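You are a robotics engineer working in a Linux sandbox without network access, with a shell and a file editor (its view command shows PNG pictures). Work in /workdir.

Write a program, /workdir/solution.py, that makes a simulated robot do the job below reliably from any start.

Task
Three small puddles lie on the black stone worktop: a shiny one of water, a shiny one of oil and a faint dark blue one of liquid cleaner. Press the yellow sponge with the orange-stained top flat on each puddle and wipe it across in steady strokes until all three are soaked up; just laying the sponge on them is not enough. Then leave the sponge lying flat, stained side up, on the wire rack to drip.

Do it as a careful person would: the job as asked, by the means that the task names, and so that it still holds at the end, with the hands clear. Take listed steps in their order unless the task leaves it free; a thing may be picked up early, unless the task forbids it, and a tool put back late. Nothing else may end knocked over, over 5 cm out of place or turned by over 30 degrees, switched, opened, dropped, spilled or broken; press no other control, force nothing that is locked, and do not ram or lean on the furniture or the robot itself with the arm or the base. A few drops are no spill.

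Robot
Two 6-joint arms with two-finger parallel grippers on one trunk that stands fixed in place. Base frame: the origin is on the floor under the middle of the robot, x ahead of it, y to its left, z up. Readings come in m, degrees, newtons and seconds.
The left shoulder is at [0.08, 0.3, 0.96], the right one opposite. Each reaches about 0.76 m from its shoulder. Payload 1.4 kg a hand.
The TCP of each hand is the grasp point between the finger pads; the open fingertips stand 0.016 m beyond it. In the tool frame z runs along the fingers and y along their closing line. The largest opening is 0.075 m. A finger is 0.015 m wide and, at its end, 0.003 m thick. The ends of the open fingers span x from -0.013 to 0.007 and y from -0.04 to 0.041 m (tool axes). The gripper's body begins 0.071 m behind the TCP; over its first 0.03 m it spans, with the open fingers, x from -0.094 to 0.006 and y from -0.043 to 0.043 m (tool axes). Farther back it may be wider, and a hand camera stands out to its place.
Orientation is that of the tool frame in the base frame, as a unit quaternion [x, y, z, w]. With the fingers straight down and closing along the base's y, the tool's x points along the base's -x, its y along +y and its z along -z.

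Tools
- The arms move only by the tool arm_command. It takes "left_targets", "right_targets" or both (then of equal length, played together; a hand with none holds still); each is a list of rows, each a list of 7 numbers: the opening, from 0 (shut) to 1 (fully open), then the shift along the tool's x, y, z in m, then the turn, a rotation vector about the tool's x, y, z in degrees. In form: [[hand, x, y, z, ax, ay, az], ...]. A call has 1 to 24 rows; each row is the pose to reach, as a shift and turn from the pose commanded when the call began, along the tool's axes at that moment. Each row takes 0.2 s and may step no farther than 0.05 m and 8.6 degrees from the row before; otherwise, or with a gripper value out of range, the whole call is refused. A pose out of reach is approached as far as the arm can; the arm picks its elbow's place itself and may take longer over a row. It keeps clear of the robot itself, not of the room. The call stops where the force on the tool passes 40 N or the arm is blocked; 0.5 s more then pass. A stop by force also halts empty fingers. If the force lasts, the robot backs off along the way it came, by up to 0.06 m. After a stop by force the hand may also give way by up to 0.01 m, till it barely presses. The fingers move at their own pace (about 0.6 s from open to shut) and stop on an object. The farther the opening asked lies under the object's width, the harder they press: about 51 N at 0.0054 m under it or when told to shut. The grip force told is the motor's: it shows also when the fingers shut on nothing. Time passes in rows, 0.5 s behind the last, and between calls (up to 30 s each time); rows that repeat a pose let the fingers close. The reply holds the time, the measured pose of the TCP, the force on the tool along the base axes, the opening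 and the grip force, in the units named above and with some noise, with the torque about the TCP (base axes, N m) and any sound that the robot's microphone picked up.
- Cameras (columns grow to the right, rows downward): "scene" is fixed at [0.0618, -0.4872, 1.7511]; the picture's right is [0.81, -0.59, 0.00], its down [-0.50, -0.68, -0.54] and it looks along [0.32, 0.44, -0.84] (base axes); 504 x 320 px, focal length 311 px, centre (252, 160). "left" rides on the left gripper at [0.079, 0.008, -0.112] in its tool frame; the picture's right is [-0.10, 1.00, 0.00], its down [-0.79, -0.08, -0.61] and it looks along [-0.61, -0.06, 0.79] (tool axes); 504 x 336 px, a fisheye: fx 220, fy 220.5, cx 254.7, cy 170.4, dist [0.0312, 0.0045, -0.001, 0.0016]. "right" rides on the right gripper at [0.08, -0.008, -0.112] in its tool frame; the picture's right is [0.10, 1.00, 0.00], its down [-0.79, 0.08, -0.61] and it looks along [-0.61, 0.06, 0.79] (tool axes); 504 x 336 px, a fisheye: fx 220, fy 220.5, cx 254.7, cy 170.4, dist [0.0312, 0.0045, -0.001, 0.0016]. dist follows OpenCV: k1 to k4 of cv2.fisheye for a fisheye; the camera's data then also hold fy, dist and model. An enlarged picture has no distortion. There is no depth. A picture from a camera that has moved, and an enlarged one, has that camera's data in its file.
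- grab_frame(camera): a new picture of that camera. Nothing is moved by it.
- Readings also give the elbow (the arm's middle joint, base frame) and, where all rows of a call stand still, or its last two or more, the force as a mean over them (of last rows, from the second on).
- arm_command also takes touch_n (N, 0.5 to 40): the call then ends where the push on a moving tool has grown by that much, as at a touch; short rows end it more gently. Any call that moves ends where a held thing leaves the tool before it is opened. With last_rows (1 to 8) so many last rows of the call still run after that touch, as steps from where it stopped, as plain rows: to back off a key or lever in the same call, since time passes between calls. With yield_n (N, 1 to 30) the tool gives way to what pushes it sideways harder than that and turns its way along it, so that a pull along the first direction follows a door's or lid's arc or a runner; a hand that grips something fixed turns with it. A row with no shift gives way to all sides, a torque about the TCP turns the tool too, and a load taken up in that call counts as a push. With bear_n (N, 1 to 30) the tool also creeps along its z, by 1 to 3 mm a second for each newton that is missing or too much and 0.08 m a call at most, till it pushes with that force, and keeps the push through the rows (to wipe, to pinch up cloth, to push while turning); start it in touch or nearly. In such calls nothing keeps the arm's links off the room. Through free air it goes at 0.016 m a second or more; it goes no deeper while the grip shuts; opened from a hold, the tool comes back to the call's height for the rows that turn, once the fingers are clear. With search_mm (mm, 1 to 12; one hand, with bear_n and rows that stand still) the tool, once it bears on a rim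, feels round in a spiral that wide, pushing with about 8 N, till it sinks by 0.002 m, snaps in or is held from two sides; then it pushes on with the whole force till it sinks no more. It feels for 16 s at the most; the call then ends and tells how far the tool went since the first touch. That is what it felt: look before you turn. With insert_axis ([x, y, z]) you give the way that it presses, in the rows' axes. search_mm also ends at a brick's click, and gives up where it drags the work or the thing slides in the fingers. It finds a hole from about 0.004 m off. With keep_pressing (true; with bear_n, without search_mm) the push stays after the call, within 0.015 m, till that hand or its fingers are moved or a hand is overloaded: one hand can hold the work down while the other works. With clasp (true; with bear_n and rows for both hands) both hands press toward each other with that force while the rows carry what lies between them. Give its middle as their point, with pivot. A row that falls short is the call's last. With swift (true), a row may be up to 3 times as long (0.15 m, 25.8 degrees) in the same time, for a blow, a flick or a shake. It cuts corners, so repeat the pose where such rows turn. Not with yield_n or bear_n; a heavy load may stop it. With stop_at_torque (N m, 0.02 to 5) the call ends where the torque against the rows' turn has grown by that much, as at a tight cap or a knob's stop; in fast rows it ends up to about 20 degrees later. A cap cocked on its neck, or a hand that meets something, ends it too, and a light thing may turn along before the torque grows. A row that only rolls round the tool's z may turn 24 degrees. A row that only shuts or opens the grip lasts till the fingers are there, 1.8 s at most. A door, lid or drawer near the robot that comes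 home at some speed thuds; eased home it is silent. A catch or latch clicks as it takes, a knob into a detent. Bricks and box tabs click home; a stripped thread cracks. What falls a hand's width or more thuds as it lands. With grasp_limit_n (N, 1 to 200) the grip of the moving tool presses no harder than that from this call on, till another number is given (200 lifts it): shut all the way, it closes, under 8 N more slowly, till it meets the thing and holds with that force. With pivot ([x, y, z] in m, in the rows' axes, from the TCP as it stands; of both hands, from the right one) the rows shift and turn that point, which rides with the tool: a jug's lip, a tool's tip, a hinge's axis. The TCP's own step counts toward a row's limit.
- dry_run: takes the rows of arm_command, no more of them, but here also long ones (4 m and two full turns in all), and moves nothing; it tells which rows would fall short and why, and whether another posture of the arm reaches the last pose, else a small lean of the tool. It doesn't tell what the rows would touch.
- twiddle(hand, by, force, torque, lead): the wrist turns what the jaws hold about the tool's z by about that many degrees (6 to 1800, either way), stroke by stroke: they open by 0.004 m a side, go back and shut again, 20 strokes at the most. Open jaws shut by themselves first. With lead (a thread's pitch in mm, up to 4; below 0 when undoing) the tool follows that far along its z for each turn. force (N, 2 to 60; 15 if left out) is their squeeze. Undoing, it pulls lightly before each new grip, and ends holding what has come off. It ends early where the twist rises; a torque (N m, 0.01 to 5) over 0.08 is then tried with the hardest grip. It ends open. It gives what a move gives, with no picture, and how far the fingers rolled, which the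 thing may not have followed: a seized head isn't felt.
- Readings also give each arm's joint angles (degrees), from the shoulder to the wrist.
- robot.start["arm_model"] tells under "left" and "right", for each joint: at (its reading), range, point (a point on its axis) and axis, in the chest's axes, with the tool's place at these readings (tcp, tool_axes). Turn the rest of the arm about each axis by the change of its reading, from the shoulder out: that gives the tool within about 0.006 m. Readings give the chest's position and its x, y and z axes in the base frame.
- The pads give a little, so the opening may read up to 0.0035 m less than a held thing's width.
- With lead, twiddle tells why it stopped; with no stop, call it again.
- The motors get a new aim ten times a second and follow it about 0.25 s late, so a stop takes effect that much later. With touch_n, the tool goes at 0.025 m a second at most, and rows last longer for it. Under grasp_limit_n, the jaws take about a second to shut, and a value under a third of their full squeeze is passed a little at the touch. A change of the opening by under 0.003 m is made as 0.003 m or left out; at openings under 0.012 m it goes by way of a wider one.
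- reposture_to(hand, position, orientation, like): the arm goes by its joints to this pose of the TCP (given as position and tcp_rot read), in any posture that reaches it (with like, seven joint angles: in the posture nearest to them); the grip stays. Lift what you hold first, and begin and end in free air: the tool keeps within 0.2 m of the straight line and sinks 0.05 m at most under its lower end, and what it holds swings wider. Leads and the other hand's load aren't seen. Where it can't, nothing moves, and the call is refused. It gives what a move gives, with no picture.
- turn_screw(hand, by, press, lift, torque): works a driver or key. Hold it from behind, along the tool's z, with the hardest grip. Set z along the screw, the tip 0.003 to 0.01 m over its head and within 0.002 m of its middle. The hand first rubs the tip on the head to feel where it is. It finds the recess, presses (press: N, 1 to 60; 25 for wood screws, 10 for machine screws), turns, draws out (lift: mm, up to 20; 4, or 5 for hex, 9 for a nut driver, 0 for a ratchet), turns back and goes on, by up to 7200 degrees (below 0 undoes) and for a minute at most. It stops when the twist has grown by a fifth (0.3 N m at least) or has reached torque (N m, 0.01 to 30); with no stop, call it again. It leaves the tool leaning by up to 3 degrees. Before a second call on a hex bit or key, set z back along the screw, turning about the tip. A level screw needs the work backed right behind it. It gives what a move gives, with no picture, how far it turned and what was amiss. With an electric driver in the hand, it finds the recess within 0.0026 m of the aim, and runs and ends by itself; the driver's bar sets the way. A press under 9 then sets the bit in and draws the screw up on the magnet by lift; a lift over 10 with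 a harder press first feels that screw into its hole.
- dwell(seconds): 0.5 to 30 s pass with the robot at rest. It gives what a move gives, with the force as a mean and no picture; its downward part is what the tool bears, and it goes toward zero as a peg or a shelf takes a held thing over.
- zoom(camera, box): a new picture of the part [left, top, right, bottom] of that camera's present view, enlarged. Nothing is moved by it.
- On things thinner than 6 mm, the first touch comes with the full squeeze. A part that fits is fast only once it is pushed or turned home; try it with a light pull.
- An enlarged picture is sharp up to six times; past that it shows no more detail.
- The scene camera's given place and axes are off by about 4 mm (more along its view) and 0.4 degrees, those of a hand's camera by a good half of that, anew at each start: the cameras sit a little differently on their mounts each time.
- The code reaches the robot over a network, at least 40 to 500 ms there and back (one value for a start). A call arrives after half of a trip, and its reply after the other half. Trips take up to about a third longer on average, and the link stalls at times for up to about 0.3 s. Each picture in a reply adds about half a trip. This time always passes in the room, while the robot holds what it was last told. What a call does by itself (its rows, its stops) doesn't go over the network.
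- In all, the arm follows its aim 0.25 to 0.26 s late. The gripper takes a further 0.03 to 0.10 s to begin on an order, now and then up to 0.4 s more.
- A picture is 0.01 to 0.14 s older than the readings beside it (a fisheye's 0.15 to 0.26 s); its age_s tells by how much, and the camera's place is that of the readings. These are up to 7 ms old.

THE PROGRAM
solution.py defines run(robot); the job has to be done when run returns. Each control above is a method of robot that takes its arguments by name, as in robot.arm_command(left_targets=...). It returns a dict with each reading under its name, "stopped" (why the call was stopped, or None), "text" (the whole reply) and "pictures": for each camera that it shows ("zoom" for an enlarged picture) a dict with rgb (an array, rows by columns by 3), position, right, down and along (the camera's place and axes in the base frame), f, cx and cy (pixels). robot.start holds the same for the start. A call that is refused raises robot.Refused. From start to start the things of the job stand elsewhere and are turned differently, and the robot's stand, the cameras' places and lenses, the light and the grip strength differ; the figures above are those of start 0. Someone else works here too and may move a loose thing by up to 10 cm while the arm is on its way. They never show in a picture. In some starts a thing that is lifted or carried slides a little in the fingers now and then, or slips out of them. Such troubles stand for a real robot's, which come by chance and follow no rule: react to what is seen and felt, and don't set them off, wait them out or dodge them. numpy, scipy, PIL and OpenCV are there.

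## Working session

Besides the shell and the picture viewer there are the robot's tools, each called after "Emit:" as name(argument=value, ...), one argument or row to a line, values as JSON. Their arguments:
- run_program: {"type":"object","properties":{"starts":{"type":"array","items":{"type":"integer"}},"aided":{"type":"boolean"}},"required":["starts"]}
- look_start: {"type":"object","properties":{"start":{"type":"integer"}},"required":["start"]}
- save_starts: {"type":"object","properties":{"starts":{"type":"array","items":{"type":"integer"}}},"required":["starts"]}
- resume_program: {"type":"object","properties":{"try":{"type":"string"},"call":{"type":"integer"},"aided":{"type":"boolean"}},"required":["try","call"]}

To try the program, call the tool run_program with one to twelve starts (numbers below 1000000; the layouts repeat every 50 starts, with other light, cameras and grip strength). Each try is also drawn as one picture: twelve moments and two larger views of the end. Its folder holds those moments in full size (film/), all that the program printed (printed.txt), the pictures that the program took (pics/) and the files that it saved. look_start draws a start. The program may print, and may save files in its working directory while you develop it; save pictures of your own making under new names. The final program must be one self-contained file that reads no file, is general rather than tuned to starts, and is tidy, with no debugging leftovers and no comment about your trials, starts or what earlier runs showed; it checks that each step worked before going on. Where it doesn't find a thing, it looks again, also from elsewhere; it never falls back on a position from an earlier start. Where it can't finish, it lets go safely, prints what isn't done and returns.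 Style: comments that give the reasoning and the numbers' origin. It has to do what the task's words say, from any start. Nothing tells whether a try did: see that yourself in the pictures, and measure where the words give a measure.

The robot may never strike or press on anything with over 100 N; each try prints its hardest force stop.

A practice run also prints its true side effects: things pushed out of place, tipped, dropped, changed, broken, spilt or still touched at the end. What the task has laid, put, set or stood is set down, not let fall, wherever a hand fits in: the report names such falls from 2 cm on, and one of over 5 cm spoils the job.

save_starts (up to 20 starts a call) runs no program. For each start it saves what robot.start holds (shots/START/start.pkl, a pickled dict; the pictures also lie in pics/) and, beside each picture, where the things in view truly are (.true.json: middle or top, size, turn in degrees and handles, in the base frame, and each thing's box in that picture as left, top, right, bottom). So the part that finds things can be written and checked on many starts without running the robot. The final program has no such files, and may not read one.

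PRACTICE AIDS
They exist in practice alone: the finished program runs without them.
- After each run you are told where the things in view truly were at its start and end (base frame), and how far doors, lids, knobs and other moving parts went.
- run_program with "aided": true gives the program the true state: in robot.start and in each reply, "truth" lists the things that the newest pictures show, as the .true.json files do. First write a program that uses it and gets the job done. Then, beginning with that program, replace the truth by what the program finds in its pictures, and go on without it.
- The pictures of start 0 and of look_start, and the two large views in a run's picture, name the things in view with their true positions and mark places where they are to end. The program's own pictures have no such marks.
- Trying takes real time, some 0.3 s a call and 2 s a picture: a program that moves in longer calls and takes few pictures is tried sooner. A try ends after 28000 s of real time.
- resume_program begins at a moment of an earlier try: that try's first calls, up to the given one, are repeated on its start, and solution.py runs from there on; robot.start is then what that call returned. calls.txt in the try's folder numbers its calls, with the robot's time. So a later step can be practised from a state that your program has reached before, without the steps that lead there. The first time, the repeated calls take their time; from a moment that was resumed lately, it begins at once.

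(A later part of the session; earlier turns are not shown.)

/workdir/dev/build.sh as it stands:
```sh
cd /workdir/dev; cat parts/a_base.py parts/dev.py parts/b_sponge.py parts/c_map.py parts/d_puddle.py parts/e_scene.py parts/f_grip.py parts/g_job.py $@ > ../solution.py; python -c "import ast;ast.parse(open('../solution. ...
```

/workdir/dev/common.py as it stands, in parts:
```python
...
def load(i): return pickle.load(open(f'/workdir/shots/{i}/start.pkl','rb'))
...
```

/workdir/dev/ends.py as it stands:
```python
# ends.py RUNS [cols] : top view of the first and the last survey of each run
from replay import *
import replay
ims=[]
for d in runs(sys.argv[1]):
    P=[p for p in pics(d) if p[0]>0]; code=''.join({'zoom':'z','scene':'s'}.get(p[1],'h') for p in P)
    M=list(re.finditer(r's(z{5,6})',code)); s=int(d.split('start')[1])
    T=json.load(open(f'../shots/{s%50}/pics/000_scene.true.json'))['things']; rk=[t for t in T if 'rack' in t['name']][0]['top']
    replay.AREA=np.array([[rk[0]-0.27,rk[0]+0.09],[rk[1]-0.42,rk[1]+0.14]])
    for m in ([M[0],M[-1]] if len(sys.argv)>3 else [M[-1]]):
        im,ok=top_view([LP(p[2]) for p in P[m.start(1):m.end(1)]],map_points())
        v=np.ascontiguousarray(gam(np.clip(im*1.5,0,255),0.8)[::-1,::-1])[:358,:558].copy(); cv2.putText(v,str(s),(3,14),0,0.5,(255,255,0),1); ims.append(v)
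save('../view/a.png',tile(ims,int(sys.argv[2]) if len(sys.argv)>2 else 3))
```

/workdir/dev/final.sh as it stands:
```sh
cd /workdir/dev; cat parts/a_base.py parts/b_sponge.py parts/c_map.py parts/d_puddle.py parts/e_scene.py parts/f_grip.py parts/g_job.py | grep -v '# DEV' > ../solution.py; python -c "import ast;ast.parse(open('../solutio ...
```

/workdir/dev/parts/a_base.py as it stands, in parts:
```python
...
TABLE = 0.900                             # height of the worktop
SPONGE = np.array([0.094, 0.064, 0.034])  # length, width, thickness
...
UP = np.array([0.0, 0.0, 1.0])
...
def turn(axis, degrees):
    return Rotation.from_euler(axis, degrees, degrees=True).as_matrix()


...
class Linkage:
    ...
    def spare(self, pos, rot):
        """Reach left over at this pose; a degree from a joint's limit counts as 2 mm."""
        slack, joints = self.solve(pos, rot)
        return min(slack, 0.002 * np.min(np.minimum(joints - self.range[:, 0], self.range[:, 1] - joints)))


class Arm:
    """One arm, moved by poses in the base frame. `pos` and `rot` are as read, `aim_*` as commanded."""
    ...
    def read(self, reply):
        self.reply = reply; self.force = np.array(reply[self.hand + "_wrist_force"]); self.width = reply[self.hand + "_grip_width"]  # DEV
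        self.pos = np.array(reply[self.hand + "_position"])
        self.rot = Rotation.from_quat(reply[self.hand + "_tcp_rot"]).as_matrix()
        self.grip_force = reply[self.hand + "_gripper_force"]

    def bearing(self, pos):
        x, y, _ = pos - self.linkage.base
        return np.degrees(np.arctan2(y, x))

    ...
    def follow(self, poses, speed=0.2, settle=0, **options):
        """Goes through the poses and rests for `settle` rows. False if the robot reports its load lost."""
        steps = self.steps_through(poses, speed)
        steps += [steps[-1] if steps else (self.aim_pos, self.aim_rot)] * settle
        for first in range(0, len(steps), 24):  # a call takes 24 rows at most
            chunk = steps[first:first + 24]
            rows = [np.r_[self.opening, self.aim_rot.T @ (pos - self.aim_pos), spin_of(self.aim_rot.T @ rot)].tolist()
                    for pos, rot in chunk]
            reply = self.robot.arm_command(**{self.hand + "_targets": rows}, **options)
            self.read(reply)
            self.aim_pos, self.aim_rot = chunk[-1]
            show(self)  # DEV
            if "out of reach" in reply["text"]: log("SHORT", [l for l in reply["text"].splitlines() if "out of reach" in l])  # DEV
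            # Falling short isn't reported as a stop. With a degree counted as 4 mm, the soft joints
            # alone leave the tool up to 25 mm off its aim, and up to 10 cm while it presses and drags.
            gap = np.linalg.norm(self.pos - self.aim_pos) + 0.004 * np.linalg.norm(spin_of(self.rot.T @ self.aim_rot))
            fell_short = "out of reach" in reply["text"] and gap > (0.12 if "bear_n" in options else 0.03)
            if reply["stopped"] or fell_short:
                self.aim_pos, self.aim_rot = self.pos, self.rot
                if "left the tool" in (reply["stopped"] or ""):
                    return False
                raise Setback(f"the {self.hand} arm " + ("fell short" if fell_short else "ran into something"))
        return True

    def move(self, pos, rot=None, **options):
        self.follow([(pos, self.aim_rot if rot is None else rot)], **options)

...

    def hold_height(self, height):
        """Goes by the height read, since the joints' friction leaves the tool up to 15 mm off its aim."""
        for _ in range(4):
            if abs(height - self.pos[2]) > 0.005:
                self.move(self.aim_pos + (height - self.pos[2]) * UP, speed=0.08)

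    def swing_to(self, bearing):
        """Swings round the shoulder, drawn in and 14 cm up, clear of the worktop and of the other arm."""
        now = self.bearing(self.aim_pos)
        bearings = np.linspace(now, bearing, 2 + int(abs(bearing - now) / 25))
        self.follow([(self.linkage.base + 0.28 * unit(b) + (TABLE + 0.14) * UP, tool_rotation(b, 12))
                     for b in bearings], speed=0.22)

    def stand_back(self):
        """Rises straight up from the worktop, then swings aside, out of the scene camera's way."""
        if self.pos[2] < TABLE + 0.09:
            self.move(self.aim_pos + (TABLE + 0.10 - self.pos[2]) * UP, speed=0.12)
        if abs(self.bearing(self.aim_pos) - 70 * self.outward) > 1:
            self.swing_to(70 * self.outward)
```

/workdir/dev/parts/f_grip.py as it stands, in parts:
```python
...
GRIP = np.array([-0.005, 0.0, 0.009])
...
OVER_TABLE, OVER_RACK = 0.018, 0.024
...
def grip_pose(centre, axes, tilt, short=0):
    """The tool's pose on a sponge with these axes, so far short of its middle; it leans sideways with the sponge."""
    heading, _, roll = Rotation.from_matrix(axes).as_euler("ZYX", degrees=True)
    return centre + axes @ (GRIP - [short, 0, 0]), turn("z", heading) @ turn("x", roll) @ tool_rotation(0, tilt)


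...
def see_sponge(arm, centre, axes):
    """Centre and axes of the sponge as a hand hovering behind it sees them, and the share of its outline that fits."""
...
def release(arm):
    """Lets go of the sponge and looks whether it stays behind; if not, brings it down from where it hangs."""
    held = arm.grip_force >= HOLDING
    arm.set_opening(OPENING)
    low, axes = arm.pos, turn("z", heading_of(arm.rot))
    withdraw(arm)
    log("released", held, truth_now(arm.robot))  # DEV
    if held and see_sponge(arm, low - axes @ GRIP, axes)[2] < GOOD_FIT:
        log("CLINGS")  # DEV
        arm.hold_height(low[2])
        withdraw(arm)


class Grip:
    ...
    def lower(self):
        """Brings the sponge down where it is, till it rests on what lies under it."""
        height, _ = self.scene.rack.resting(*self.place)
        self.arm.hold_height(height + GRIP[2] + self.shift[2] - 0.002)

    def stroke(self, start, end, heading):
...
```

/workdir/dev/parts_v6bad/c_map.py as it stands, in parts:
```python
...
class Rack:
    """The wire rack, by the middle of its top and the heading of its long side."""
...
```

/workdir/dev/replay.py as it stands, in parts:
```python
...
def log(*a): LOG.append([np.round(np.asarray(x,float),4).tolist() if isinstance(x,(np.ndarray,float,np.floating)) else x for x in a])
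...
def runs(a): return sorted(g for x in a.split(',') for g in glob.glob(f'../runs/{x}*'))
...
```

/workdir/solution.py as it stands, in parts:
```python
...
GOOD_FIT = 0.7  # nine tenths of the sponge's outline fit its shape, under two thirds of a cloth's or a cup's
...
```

View /workdir/view/a.png

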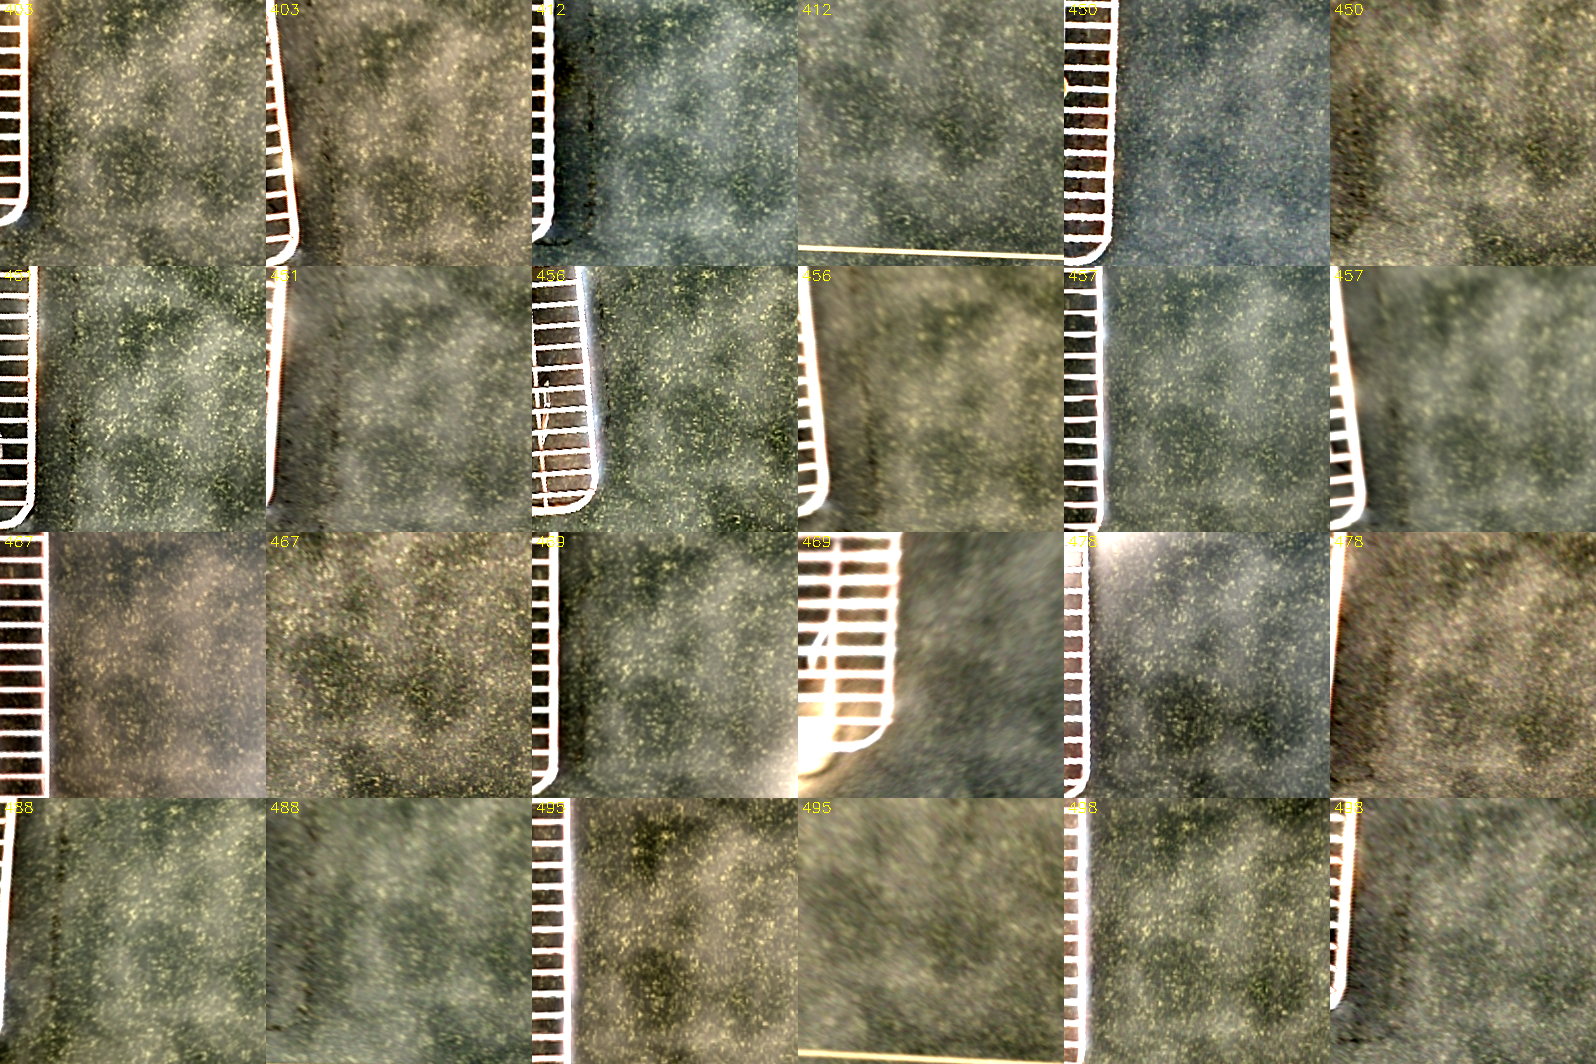

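```bash
cd /workdir/dev; tail -16 ../runs/059_start450/log.txt | cut -c1-260; echo; grep -B2 -A4 flicker ../runs/059_start451/log.txt | sed -n 1,48p | cut -c1-240; python ends.py 059 3
```

```text
  r t=426.2 p=[0.504, 0.145, 0.962] off=[8, 4, 14] rot=[2, -1, -1] tilt=48 hd=41 F=[8.7, 9.2, 5.1] w=0.0353 gf=7.6
  r t=427.1 p=[0.505, 0.146, 0.962] off=[9, 5, 21] rot=[2, -2, -1] tilt=49 hd=41 F=[5.2, 5.2, 6.5] w=0.0353 gf=8.1
  r t=427.9 p=[0.505, 0.147, 0.961] off=[9, 6, 27] rot=[3, -2, 0] tilt=50 hd=41 F=[4.3, 4.1, 6.4] w=0.0353 gf=8.3
  r t=428.8 p=[0.506, 0.148, 0.959] off=[10, 7, 32] rot=[3, -3, 0] tilt=50 hd=41 F=[3.8, 3.3, 6.5] w=0.0355 gf=8.8
  r t=430.4 p=[0.508, 0.148, 0.964] off=[11, 7, 37] rot=[4, -4, -1] tilt=51 hd=41 F=[2.6, 1.8, 0.5] w=0.0751 gf=0.1
SHORT ["right hand out of reach, approached as far as the arm can: row 1 (row 1: the arm can't take that pose from this posture; short by 0.0 m and 5.0 degrees)"]
  r t=431.5 p=[0.499, 0.14, 0.952] off=[-9, -8, -48] rot=[-1, 1, 0] tilt=50 hd=41 F=[-2.0, -1.9, -3.8] w=0.0751 gf=0.0
  r t=437.0 p=[0.263, -0.489, 1.008] off=[-5, -7, -32] rot=[0, 1, 1] tilt=12 hd=-40 F=[-2.5, 2.6, -2.8] w=0.0751 gf=0.0
  r t=438.7 p=[0.151, -0.569, 1.01] off=[-5, -6, -30] rot=[0, 1, 1] tilt=12 hd=-69 F=[-1.4, 4.0, -2.9] w=0.0751 gf=0.1
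survey ([0.52, 0.143, 0.935], 40.5, 0.95)
rack [0.5881, 0.1676, 0.918] -1.5067 0.4272
scene fit [0.5165, 0.1393, 0.935] 39.7882 0.9833 False
  hue step 11.8113
scene fit [0.6978, -0.3024, 0.917] 105.5348 0.5667 False
scene fit [0.8158, -0.2857, 0.917] 117.2724 0.5167 False
inset 0.0447

stroked [0.5653, -0.0351, 0.917] [0.5661, -0.1351, 0.917] [0.0006, 0.0003, -0.0034]
  r t=90.7 p=[0.574, -0.13, 0.931] off=[-5, 1, -16] rot=[1, 1, 0] tilt=33 hd=1 F=[0.5, -1.1, 0.0] w=0.034 gf=8.2 STOP stopped in row 4 (right hand): the held thing left the tool; the commanded pose is now the measured one
flicker
slid [0.0019, -0.0, -0.0025] [0.055, 0.049, 0.051]
  r t=92.3 p=[0.579, -0.13, 0.95] off=[0, 0, 3] rot=[0, 0, 0] tilt=34 hd=2 F=[-7.2, -2.8, -1.3] w=0.034 gf=8.0
  r t=93.3 p=[0.578, -0.13, 0.941] off=[-1, 0, 4] rot=[0, 0, 0] tilt=34 hd=2 F=[6.9, 3.7, 2.8] w=0.034 gf=7.9
rack same [0.8963, 0.9006, 0.8095]
--
stroked [0.5199, -0.0895, 0.917] [0.4099, -0.0903, 0.917] [0.0026, 0.0031, -0.0032]
  r t=106.5 p=[0.42, -0.089, 0.928] off=[-2, -3, -49] rot=[-1, 1, 0] tilt=33 hd=1 F=[-1.2, -0.6, -2.6] w=0.034 gf=8.4 STOP stopped in row 4 (right hand): the held thing left the tool; the commanded pose is now the measured one
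flicker
slid [0.0008, 0.001, -0.0024] [0.055, 0.05, 0.053]
  r t=108.6 p=[0.421, -0.087, 0.968] off=[-1, -1, -9] rot=[-1, 1, 0] tilt=33 hd=1 F=[-0.3, -0.4, -2.6] w=0.034 gf=8.0
  r t=109.8 p=[0.424, -0.085, 0.95] off=[1, 0, 2] rot=[0, 0, 0] tilt=34 hd=1 F=[2.2, 2.7, 2.3] w=0.034 gf=8.0
  r t=110.8 p=[0.422, -0.085, 0.94] off=[0, 0, 3] rot=[0, 0, 0] tilt=34 hd=1 F=[0.3, 0.1, 1.7] w=0.034 gf=7.5
--
stroked [0.5201, -0.1159, 0.917] [0.41, -0.1168, 0.917] [0.003, 0.0059, -0.004]
  r t=125.2 p=[0.42, -0.112, 0.928] off=[-3, 0, -37] rot=[-1, 1, 0] tilt=33 hd=1 F=[-0.2, 0.3, -0.2] w=0.034 gf=8.3 STOP stopped in row 4 (right hand): the held thing left the tool; the commanded pose is now the measured one
flicker
slid [0.0004, -0.0001, -0.0017] [0.056, 0.046, 0.05]
  r t=127.0 p=[0.421, -0.112, 0.958] off=[-2, 0, -7] rot=[-1, 1, 0] tilt=33 hd=1 F=[-0.6, -0.2, -2.7] w=0.034 gf=7.8
  r t=128.2 p=[0.422, -0.111, 0.947] off=[0, 1, 0] rot=[0, 0, 0] tilt=34 hd=1 F=[2.4, 2.1, 2.4] w=0.034 gf=8.5
  r t=129.3 p=[0.423, -0.112, 0.942] off=[0, 0, 3] rot=[0, 0, 0] tilt=34 hd=1 F=[0.6, 1.8, 1.4] w=0.034 gf=8.4
--
stroked [0.5203, -0.1424, 0.917] [0.4102, -0.1433, 0.917] [0.0019, 0.0035, -0.0041]
  r t=144.1 p=[0.42, -0.139, 0.927] off=[-3, -1, -39] rot=[0, 1, 0] tilt=33 hd=1 F=[-0.4, 1.1, 0.1] w=0.034 gf=8.2 STOP stopped in row 4 (right hand): the held thing left the tool; the commanded pose is now the measured one
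flicker
slid [0.0016, -0.0002, -0.0018] [0.054, 0.053, 0.045]
  r t=146.0 p=[0.421, -0.139, 0.958] off=[-2, -1, -7] rot=[-1, 1, 0] tilt=33 hd=1 F=[-4.5, -2.0, -3.5] w=0.034 gf=8.1
  r t=147.3 p=[0.423, -0.138, 0.949] off=[0, 0, 2] rot=[0, 0, 0] tilt=34 hd=1 F=[1.6, 0.2, 2.3] w=0.034 gf=8.7
  r t=148.2 p=[0.423, -0.138, 0.942] off=[0, 0, 5] rot=[0, 0, 0] tilt=34 hd=1 F=[1.6, 1.6, 3.1] w=0.034 gf=8.4
--
stroked [0.5128, 0.0236, 0.917] [0.4129, 0.0229, 0.917] [-0.0067, 0.0037, -0.0021]
  r t=164.6 p=[0.423, 0.028, 0.931] off=[-3, 0, -35] rot=[0, 1, 0] tilt=33 hd=1 F=[-0.3, -0.1, 0.0] w=0.034 gf=8.7 STOP stopped in row 4 (right hand): the held thing left the tool; the commanded pose is now the measured one
flicker
slid [0.0008, 0.0, -0.0014] [0.04, 0.053, 0.053]
  r t=166.4 p=[0.424, 0.028, 0.959] off=[-2, 0, -7] rot=[0, 1, 0] tilt=33 hd=2 F=[0.5, -0.3, -2.7] w=0.034 gf=8.0
  r t=167.6 p=[0.424, 0.028, 0.944] off=[-1, 0, -3] rot=[0, 1, 0] tilt=33 hd=2 F=[3.3, 4.0, 1.4] w=0.034 gf=7.9
rack same [0.2359, 0.8599, 0.9993]
--
stroked [0.513, 0.0006, 0.917] [0.413, -0.0001, 0.917] [0.001, 0.0039, -0.002]
  r t=180.8 p=[0.425, 0.003, 0.928] off=[-1, -2, -35] rot=[-1, 1, 0] tilt=33 hd=1 F=[-0.8, -0.1, 0.0] w=0.034 gf=8.2 STOP stopped in row 4 (right hand): the held thing left the tool; the commanded pose is now the measured one
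flicker
slid [0.0012, 0.0002, -0.0018] [0.048, 0.051, 0.05]
  r t=182.7 p=[0.424, 0.003, 0.953] off=[-1, -2, -10] rot=[-1, 1, 0] tilt=33 hd=1 F=[-0.6, 0.7, -2.7] w=0.034 gf=8.6
  r t=183.7 p=[0.425, 0.005, 0.946] off=[-1, 0, -4] rot=[-1, 1, 0] tilt=33 hd=1 F=[4.2, 5.3, 2.3] w=0.034 gf=8.2
  r t=184.8 p=[0.424, 0.004, 0.939] off=[-1, -1, -4] rot=[-1, 1, 0] tilt=33 hd=1 F=[2.2, 3.0, 1.0] w=0.034 gf=8.6
--
```

View /workdir/view/a.png

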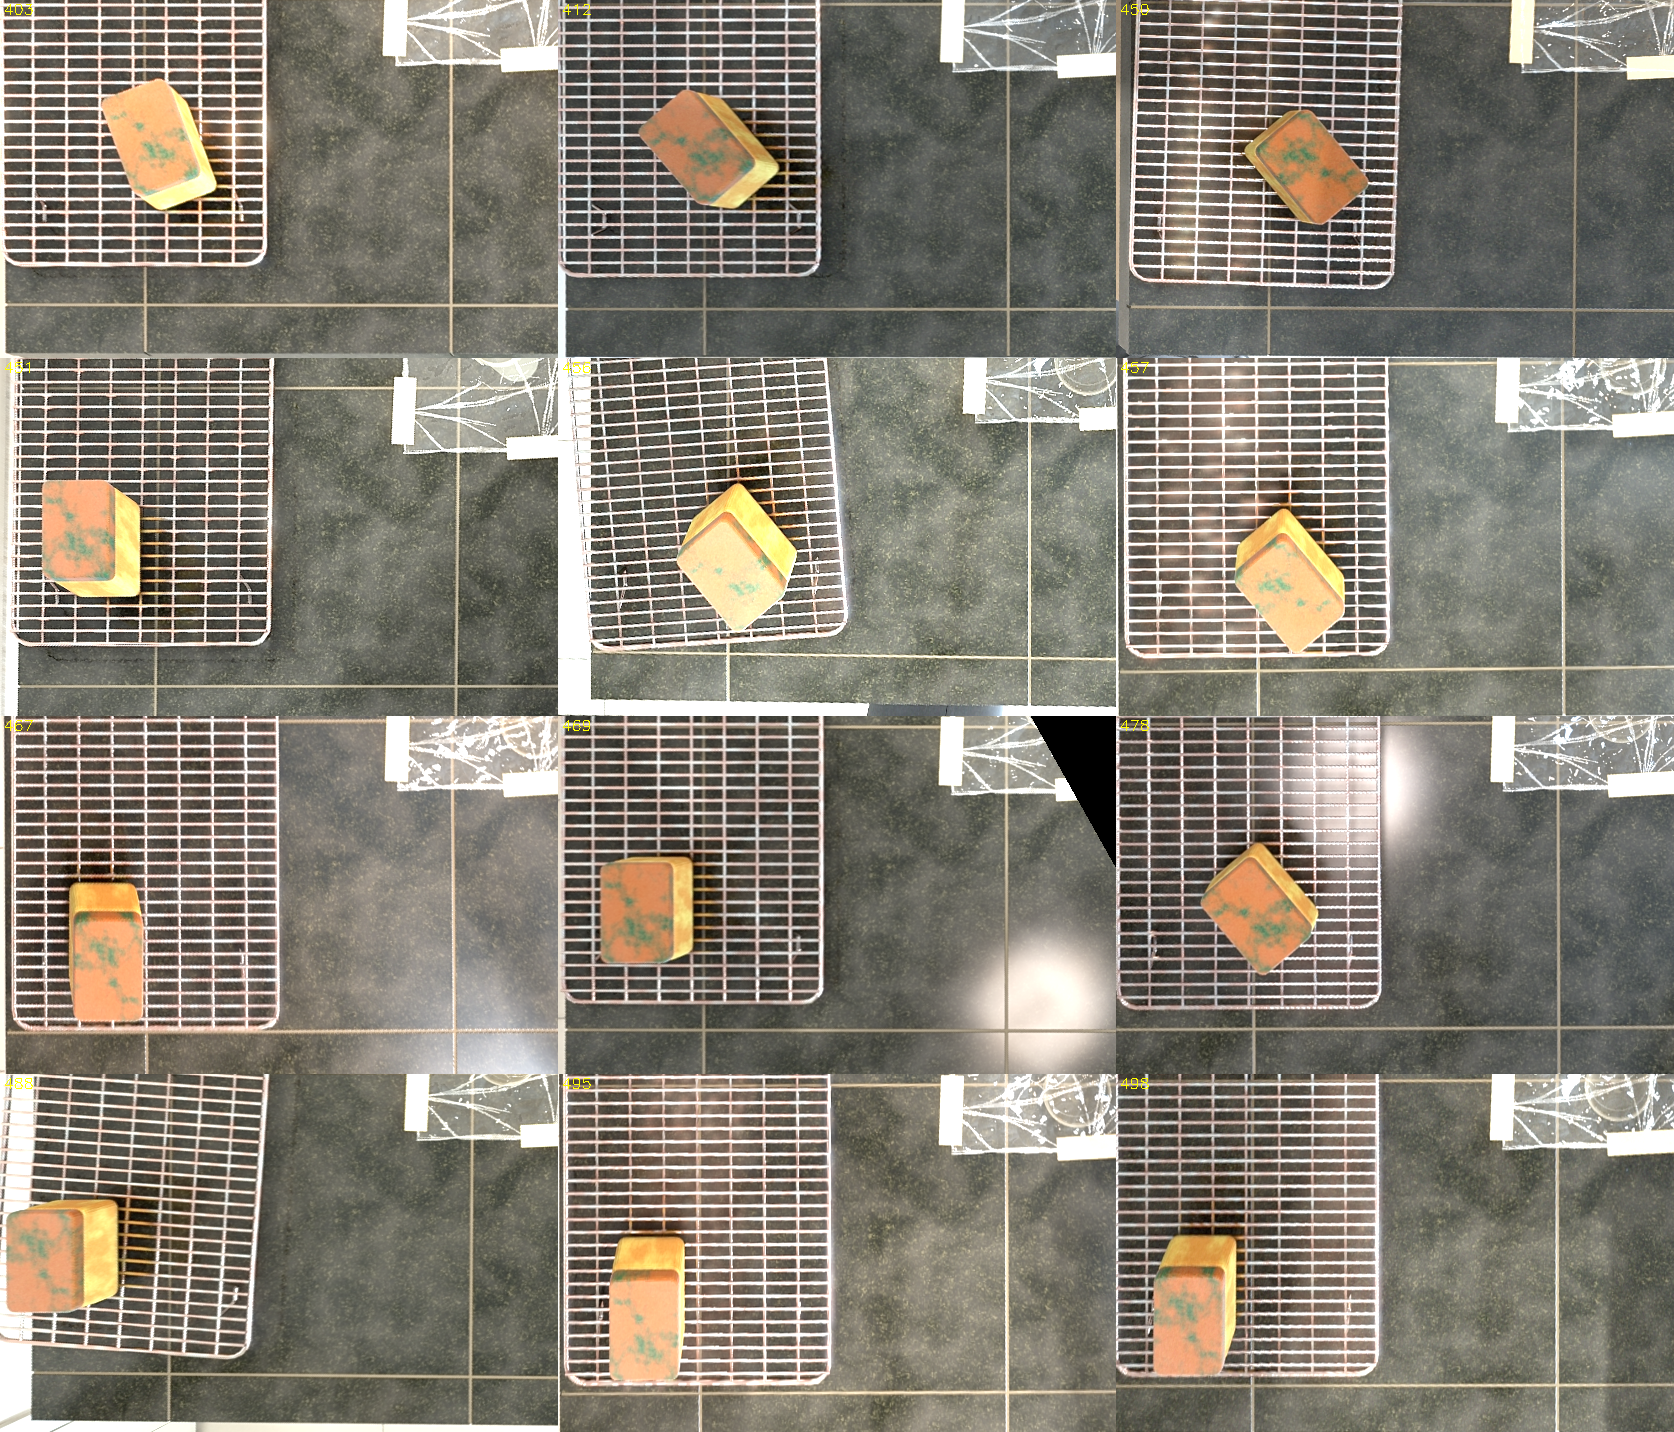

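```bash
cd /workdir/dev; cat > t_low.py <<'EOF'
from replay import *
def P(l):
    m=re.match(r'  ([lr]) t=(\S+) p=(\[.*?\]) off=(\[.*?\]) rot=(\[.*?\]) tilt=(\S+) hd=(\S+) F=(\[.*?\]) w=(\S+)',l)
    return m and (round(1000*eval(m[3])[2])-900,eval(m[4])[2],float(m[9]))
for d in runs(sys.argv[1]):
    L=open(d+'/log.txt').read().splitlines()
    for i,l in enumerate(L):
        if l.startswith('set down'):
            k=i-1
            while not P(L[k]): k-=1
            s=[P(L[k])[:2]]; j=i+1
            while P(L[j]) and P(L[j])[2]<0.06: s.append(P(L[j])[:2]); j+=1
            print(d[-3:],'rack' if '0.935' in l else 'top ',s,'open',P(L[j]) and P(L[j])[:2])
        if l.startswith('pressed'):
            s=[]; k=i-1
            while P(L[k]): s.insert(0,P(L[k])[:2]); k-=1
            print(d[-3:],'NUDGE',s)
EOF
python t_low.py 049,059
```

```text
400 top  [(50, -1), (42, 5), (39, 9)] open (36, 6)
400 rack [(73, 4), (53, 13), (51, 20), (50, 26), (50, 33)] open (54, 37)
401 top  [(41, -11), (24, -4), (22, 2), (20, 5)] open (16, 1)
401 rack [(77, -6), (59, 3), (53, 6)] open (52, 5)
406 top  [(47, -2), (26, 3)] open (24, 2)
406 rack [(60, 0), (45, 8), (43, 14), (42, 19)] open (37, 15)
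407 top  [(44, -1), (27, 3)] open (24, 0)
407 rack [(71, 1), (53, 10), (50, 17), (49, 22), (53, 31)] open (53, 0)
412 top  [(54, -1), (44, 4)] open (44, 4)
412 rack [(81, -1), (68, 10), (65, 17), (63, 23), (63, 29)] open (58, 24)
417 NUDGE [(64, -4), (44, 7), (41, 15), (39, 21), (37, 25)]
417 top  [(58, -1), (42, 7), (40, 12), (38, 15)] open (40, 18)
417 rack [(70, -5), (50, 4), (44, 6)] open (43, 6)
419 top  [(48, 0), (32, 6), (30, 10)] open (28, 7)
419 rack [(87, -9), (63, -4), (60, -1)] open (60, -2)
428 NUDGE [(73, 3), (44, 12), (40, 17), (38, 21)]
428 top  [(38, -11), (27, -5), (25, -1)] open (23, -3)
428 rack [(68, -7), (49, 3), (47, 11), (45, 17), (44, 22)] open (35, 13)
438 top  [(62, -1), (42, 5), (40, 9)] open (38, 7)
438 rack [(78, -6), (60, 4), (52, 7)] open (52, 7)
445 top  [(64, 4), (42, 11), (40, 15)] open (38, 12)
445 rack [(63, -8), (50, 5), (40, 8)] open (39, 7)
448 top  [(50, 1), (31, 7), (29, 11)] open (27, 10)
448 rack [(76, -6), (58, 4), (50, 7)] open (50, 6)
403 top  [(45, 2), (31, 6)] open (30, 6)
403 rack [(71, 4), (50, 11), (49, 17), (47, 21)] open (40, 14)
412 top  [(54, -2), (45, 4), (42, 6)] open (40, 4)
412 rack [(91, 6), (67, 15), (65, 22), (64, 28), (62, 33)] open (58, 28)
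450 top  [(57, 0), (40, 5), (38, 9)] open (36, 7)
450 rack [(88, 6), (62, 14), (62, 21), (61, 27), (59, 32)] open (64, 37)
451 top  [(42, -5), (26, 2), (23, 6)] open (19, 1)
451 rack [(81, -6), (59, 2), (54, 5)] open (52, 3)
456 NUDGE [(72, 5), (42, 16), (40, 23), (38, 29), (37, 33)]
456 top  [(34, 0), (23, 4)] open (23, 4)
456 rack [(57, 0), (44, 9), (42, 16), (40, 21)] open (35, 16)
457 top  [(52, -9), (37, -4), (35, -1)] open (34, -3)
457 rack [(78, 4), (57, 13), (54, 20), (53, 25), (52, 30)] open (43, 21)
467 NUDGE [(71, 1), (43, 10), (39, 15), (38, 19)]
467 top  [(58, -1), (40, 6), (36, 10)] open (33, 6)
467 rack [(69, -5), (52, 5), (44, 9)] open (43, 7)
469 top  [(48, 1), (29, 6), (27, 10)] open (25, 8)
469 rack [(73, -9), (56, -1), (51, 1)] open (51, 1)
478 NUDGE [(74, 3), (44, 11), (42, 16), (40, 20)]
478 top  [(45, -13), (27, -7), (25, -4)] open (23, -5)
478 rack [(63, -10), (47, 0), (45, 8), (44, 15), (42, 19)] open (35, 13)
488 NUDGE [(82, 7), (47, 14), (46, 19), (43, 23)]
488 top  [(59, -2), (42, 5), (40, 9)] open (37, 6)
488 rack [(80, -7), (62, 4), (54, 6)] open (52, 5)
495 top  [(63, 3), (39, 10), (37, 14)] open (34, 11)
495 rack [(68, -7), (53, 5), (45, 8)] open (44, 7)
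498 top  [(40, 1), (28, 6), (26, 10)] open (26, 10)
498 rack [(77, -6), (58, 3), (52, 7)] open (51, 6)
```

```bash
cd /workdir/dev; python - <<'EOF'
s=open('parts/a_base.py').read()
s=s.replace('''    def hold_height(self, height):
        """Goes by the height read, since the joints' friction leaves the tool up to 15 mm off its aim."""
        for _ in range(4):
''','''    def hold_height(self, height, tries=4):
        """Goes by the height read, since the joints' friction leaves the tool up to 15 mm off its aim."""
        for _ in range(tries):
''')
s=s.replace('''            self.move(self.aim_pos + (TABLE + 0.10 - self.pos[2]) * UP, speed=0.12)
        if abs(self.bearing(self.aim_pos) - 70 * self.outward) > 1:
            self.swing_to(70 * self.outward)
''','''            self.hold_height(TABLE + 0.10)
        if abs(self.bearing(self.aim_pos) - 70 * self.outward) > 1:
            self.swing_to(70 * self.outward)
            # In free air, more than friction's share means that a call that fell short left the aim unknown.
            if np.linalg.norm(self.pos - self.aim_pos) > 0.022:
                log("RESYNC")  # DEV
                self.aim_pos = self.pos
''')
s=s.replace('''            fell_short = "out of reach" in reply["text"] and gap > (0.12 if "bear_n" in options else 0.03)
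''','''            fell_short = poses and "out of reach" in reply["text"] and gap > (0.12 if "bear_n" in options else 0.03)
''')
open('parts/a_base.py','w').write(s)
s=open('parts/f_grip.py').read()
s=s.replace('''        self.arm.hold_height(height + GRIP[2] + self.shift[2] - 0.002)
''','''        # It may touch down 1 cm early; further tries would only press the fingertips on what is under it.
        self.arm.hold_height(height + GRIP[2] + self.shift[2] - 0.002, tries=2)
''')
open('parts/f_grip.py','w').write(s)
EOF
grep -n "abs(self.bearing(self.aim_pos) - 70" parts/a_base.py
cat > t_off.py <<'EOF'
from replay import *
o=[]
for d in runs(sys.argv[1]):
    for l in open(d+'/log.txt'):
        m=re.match(r'  ([lr]) t=(\S+) p=(\[.*?\]) off=(\[.*?\]) rot=(\[.*?\]) tilt=(\S+) hd=(\S+) ',l)
        if m and float(m[6])<16 and abs(abs(float(m[7]))-70)<3: o.append((round(float(np.linalg.norm(eval(m[4])))),d[-3:],m[4]))
print(len(o),np.percentile([x[0] for x in o],[50,90,99]),sorted(o)[-12:])
EOF
python t_off.py 04,059,037,038
```

```text
250:        if abs(self.bearing(self.aim_pos) - 70 * self.outward) > 1:Traceback (most recent call last):
  File "/workdir/dev/t_off.py", line 4, in <module>
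    for l in open(d+'/log.txt'):
             ~~~~^^^^^^^^^^^^^^
FileNotFoundError: [Errno 2] No such file or directory: '../runs/040_start307/log.txt'
```

```bash
cd /workdir/dev; python t_off.py 044,049,059,037,038,036,034
```

```text
427 [ 3.  5. 16.] [(12, '428', '[1, 2, -12]'), (12, '478', '[-2, 1, -12]'), (13, '428', '[-2, 3, -13]'), (14, '319', '[-1, 5, 13]'), (14, '401', '[2, 6, -12]'), (15, '419', '[1, 5, 14]'), (16, '319', '[1, 7, 14]'), (16, '412', '[-4, 1, 15]'), (16, '419', '[1, 7, 14]'), (17, '419', '[0, 6, 16]'), (31, '450', '[-5, -6, -30]'), (35, '400', '[-10, -9, -32]')]
```

```bash
cd /workdir/dev; python - <<'EOF'
s=open('parts/f_grip.py').read()
s=s.replace('''    if held and see_sponge(arm, low - axes @ GRIP, axes)[2] < GOOD_FIT:
        log("CLINGS")  # DEV
        arm.hold_height(low[2])
''','''    # Even with wires behind it, two thirds of a lying sponge's outline fit; of a hanging one's, under half do.
    if held and see_sponge(arm, low - axes @ GRIP, axes)[2] < 0.6:
        log("CLINGS")  # DEV
        arm.hold_height(low[2], tries=2)
''')
open('parts/f_grip.py','w').write(s)
EOF
sh final.sh; cp -r parts parts_v7; grep -n -i "DEV\|log(\|trial\|start [0-9]\|earlier\|STRENGTH\|truth" ../solution.py; python -m pyflakes ../solution.py 2>&1 | head; sed -n 150,255p ../solution.py
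```

```text
1346 ../solution.py
406:    red, green, blue = np.moveaxis(np.log(blurred(picture["rgb"], 0.8) + 8), -1, 0)
452:    return np.log(rgb.mean(-1) + 8)
565:        red, green, blue = np.moveaxis(np.log(smooth + 8), -1, 0)
578:        self.stone = seen & (light < np.percentile(light[seen], 25) + np.log(2.5))
690:    return [patches[i].mean(0) for i in np.argsort(np.abs(np.log(sizes))) if 0.15 < sizes[i] < 2.5]
python3.13: No module named pyflakes
        return self.upper + self.fore - span, np.array(joints)

    def spare(self, pos, rot):
        """Reach left over at this pose; a degree from a joint's limit counts as 2 mm."""
        slack, joints = self.solve(pos, rot)
        return min(slack, 0.002 * np.min(np.minimum(joints - self.range[:, 0], self.range[:, 1] - joints)))


class Arm:
    """One arm, moved by poses in the base frame. `pos` and `rot` are as read, `aim_*` as commanded."""

    def __init__(self, robot, hand):
        self.robot, self.hand = robot, hand
        self.linkage = Linkage(robot.start, hand)
        self.outward = 1 if hand == "left" else -1
        self.opening = 1.0
        self.camera_offset = 0.0  # how far the camera sees its own fingers off to the side
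        self.drift = np.zeros(3)  # how far this hand sees things from where the scene camera does
        self.last_drift = np.zeros(3)  # the same at the last look, even if that wasn't believed
        self.read(robot.start)
        self.aim_pos, self.aim_rot = self.pos, self.rot

    def read(self, reply):
        self.pos = np.array(reply[self.hand + "_position"])
        self.rot = Rotation.from_quat(reply[self.hand + "_tcp_rot"]).as_matrix()
        self.grip_force = reply[self.hand + "_gripper_force"]

    def bearing(self, pos):
        x, y, _ = pos - self.linkage.base
        return np.degrees(np.arctan2(y, x))

    def steps_through(self, poses, speed):
        """Poses for rows of 0.2 s along straight lines; 7 degrees a row stays under the limit of 8.6."""
        steps = []
        last_pos, last_rot = self.aim_pos, self.aim_rot
        for pos, rot in poses:
            # Stay 4 mm short of full stretch: beyond it the commanded pose would be unknown, and
            # close to it the joints' friction reads as a force that stops the arm.
            pos = pos - unit(self.bearing(pos)) * max(0, 0.004 - self.linkage.solve(pos, rot)[0])
            shift, twist = pos - last_pos, spin_of(last_rot.T @ rot)
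            count = int(np.ceil(max(np.linalg.norm(shift) / (0.2 * speed), np.linalg.norm(twist) / 7, 1e-6)))
            steps += [(last_pos + shift * k, last_rot @ spin(twist * k)) for k in np.linspace(0, 1, count + 1)[1:]]
            last_pos, last_rot = pos, rot
        return steps

    def follow(self, poses, speed=0.2, settle=0, **options):
        """Goes through the poses and rests for `settle` rows. False if the robot reports its load lost."""
        steps = self.steps_through(poses, speed)
        steps += [steps[-1] if steps else (self.aim_pos, self.aim_rot)] * settle
        for first in range(0, len(steps), 24):  # a call takes 24 rows at most
            chunk = steps[first:first + 24]
            rows = [np.r_[self.opening, self.aim_rot.T @ (pos - self.aim_pos), spin_of(self.aim_rot.T @ rot)].tolist()
                    for pos, rot in chunk]
            reply = self.robot.arm_command(**{self.hand + "_targets": rows}, **options)
            self.read(reply)
            self.aim_pos, self.aim_rot = chunk[-1]
            # Falling short isn't reported as a stop. With a degree counted as 4 mm, the soft joints
            # alone leave the tool up to 25 mm off its aim, and up to 10 cm while it presses and drags.
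            gap = np.linalg.norm(self.pos - self.aim_pos) + 0.004 * np.linalg.norm(spin_of(self.rot.T @ self.aim_rot))
            fell_short = poses and "out of reach" in reply["text"] and gap > (0.12 if "bear_n" in options else 0.03)
            if reply["stopped"] or fell_short:
                self.aim_pos, self.aim_rot = self.pos, self.rot
                if "left the tool" in (reply["stopped"] or ""):
                    return False
                raise Setback(f"the {self.hand} arm " + ("fell short" if fell_short else "ran into something"))
        return True

    def move(self, pos, rot=None, **options):
        self.follow([(pos, self.aim_rot if rot is None else rot)], **options)

    def set_opening(self, width):
        self.opening = width / OPENING
        self.follow([], settle=3)  # 0.6 s, the fingers' time for their whole way

    def holds(self):
        """Whether the fingers press on something. A grip that has just given way gets a second to close again."""
        if self.grip_force < HOLDING:
            self.follow([], settle=5)
        return self.grip_force >= HOLDING

    def hold_height(self, height, tries=4):
        """Goes by the height read, since the joints' friction leaves the tool up to 15 mm off its aim."""
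        for _ in range(tries):
            if abs(height - self.pos[2]) > 0.005:
                self.move(self.aim_pos + (height - self.pos[2]) * UP, speed=0.08)

    def swing_to(self, bearing):
        """Swings round the shoulder, drawn in and 14 cm up, clear of the worktop and of the other arm."""
        now = self.bearing(self.aim_pos)
        bearings = np.linspace(now, bearing, 2 + int(abs(bearing - now) / 25))
        self.follow([(self.linkage.base + 0.28 * unit(b) + (TABLE + 0.14) * UP, tool_rotation(b, 12))
                     for b in bearings], speed=0.22)

    def stand_back(self):
        """Rises straight up from the worktop, then swings aside, out of the scene camera's way."""
        if self.pos[2] < TABLE + 0.09:
            self.hold_height(TABLE + 0.10)
        if abs(self.bearing(self.aim_pos) - 70 * self.outward) > 1:
            self.swing_to(70 * self.outward)
            # In free air, more than friction's share means that a call that fell short left the aim unknown.
            if np.linalg.norm(self.pos - self.aim_pos) > 0.022:
                self.aim_pos = self.pos


# ---------------------------------------------------------------- the sponge in a picture
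```

View /workdir/runs/059_start457/film.png

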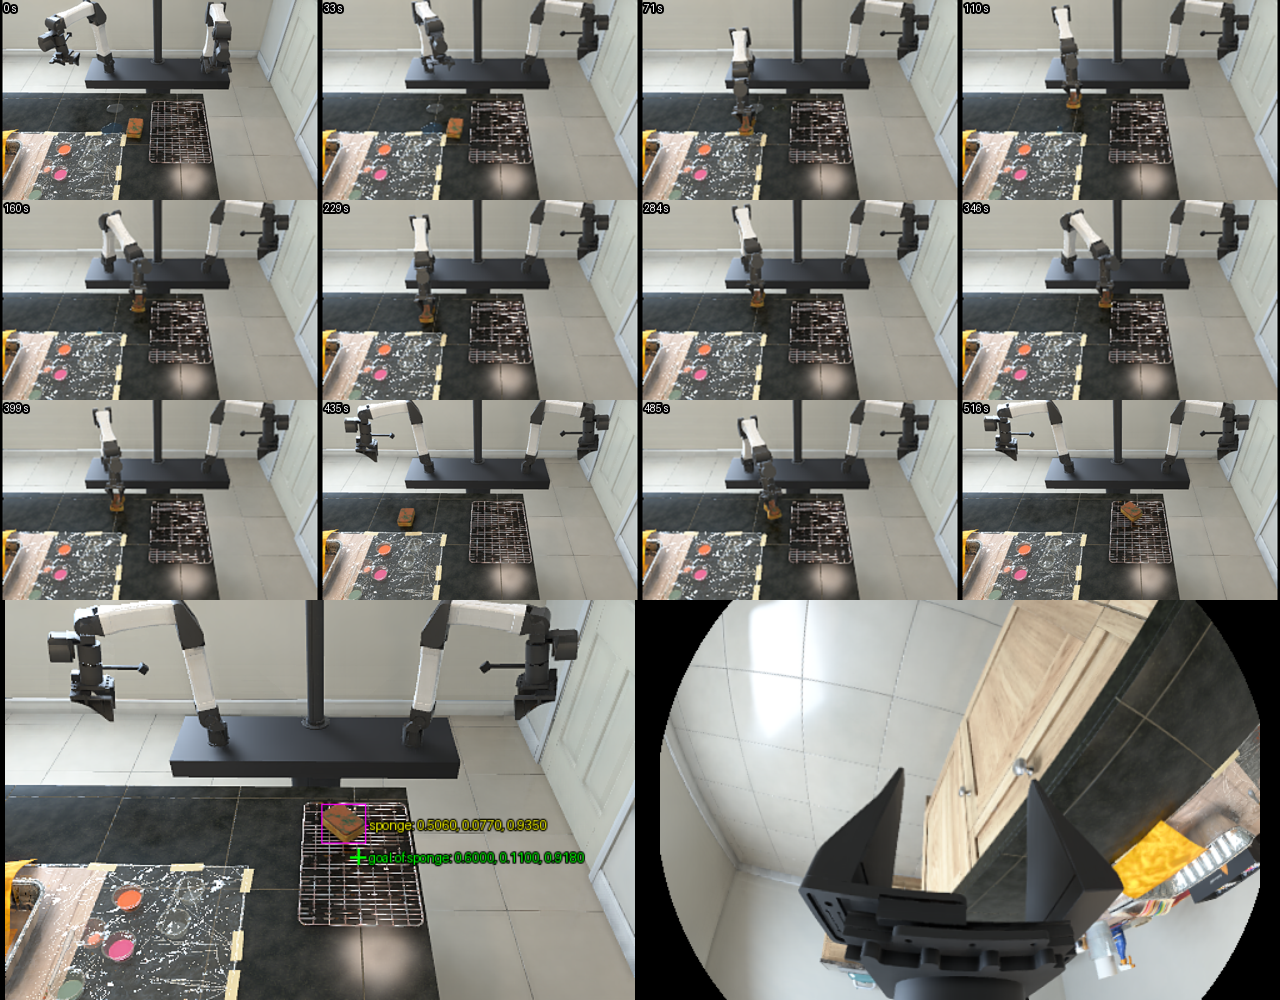

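```bash
cd /workdir/dev; cat > t_mid.py <<'EOF'
from replay import *
class R: pass
for n in range(50):
    st=pickle.load(open(f'../shots/{n}/start.pkl','rb')); r=R(); r.start=st
    T=json.load(open(f'../shots/{n}/pics/000_scene.true.json'))['things']; rk=[t for t in T if 'rack' in t['name'] and 'top' in t][0]
    rack=Rack(np.array(rk['top']),rk['yaw']); out=[]
    for h in('left','right'):
        a=Arm(r,h); c=rack.centre+SPONGE[2]/2*UP; hd=a.bearing(c)
        out.append([round(1000*a.linkage.spare(*(lambda p,q:(p+OVER_TABLE*UP,q))(*grip_pose(c,turn('z',hd),t)))) for t in (34,40,46)]+[round(hd)])
    print(n,rk['top'],out)
EOF
python t_mid.py | awk '{k=$2 $3 $4; if(!(k in s)){s[k]=1; print}}'
```

```text
0 [0.593, 0.171, 0.918] [[34, 60, 85, -14], [-114, -88, -64, 41]]
1 [0.6, 0.21, 0.918] [[35, 61, 86, -9], [-143, -118, -93, 43]]
2 [0.6, 0.16, 0.918] [[26, 52, 77, -15], [-112, -87, -62, 40]]
3 [0.65, 0.11, 0.918] [[-30, -4, 21, -18], [-121, -95, -70, 35]]
6 [0.599, 0.177, 0.918] [[31, 56, 82, -13], [-122, -97, -72, 42]]
7 [0.6, 0.11, 0.918] [[13, 39, 64, -19], [-83, -57, -32, 37]]
17 [0.59, 0.264, 0.918] [[49, 75, 100, -4], [-173, -148, -123, 47]]
19 [0.65, 0.16, 0.918] [[-17, 8, 33, -13], [-149, -123, -98, 38]]
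38 [0.6, 0.229, 0.918] [[38, 63, 89, -8], [-156, -130, -106, 44]]
45 [0.65, 0.21, 0.918] [[-9, 17, 42, -9], [-179, -153, -128, 41]]
47 [0.589, 0.17, 0.918] [[38, 63, 89, -14], [-111, -85, -60, 42]]
```

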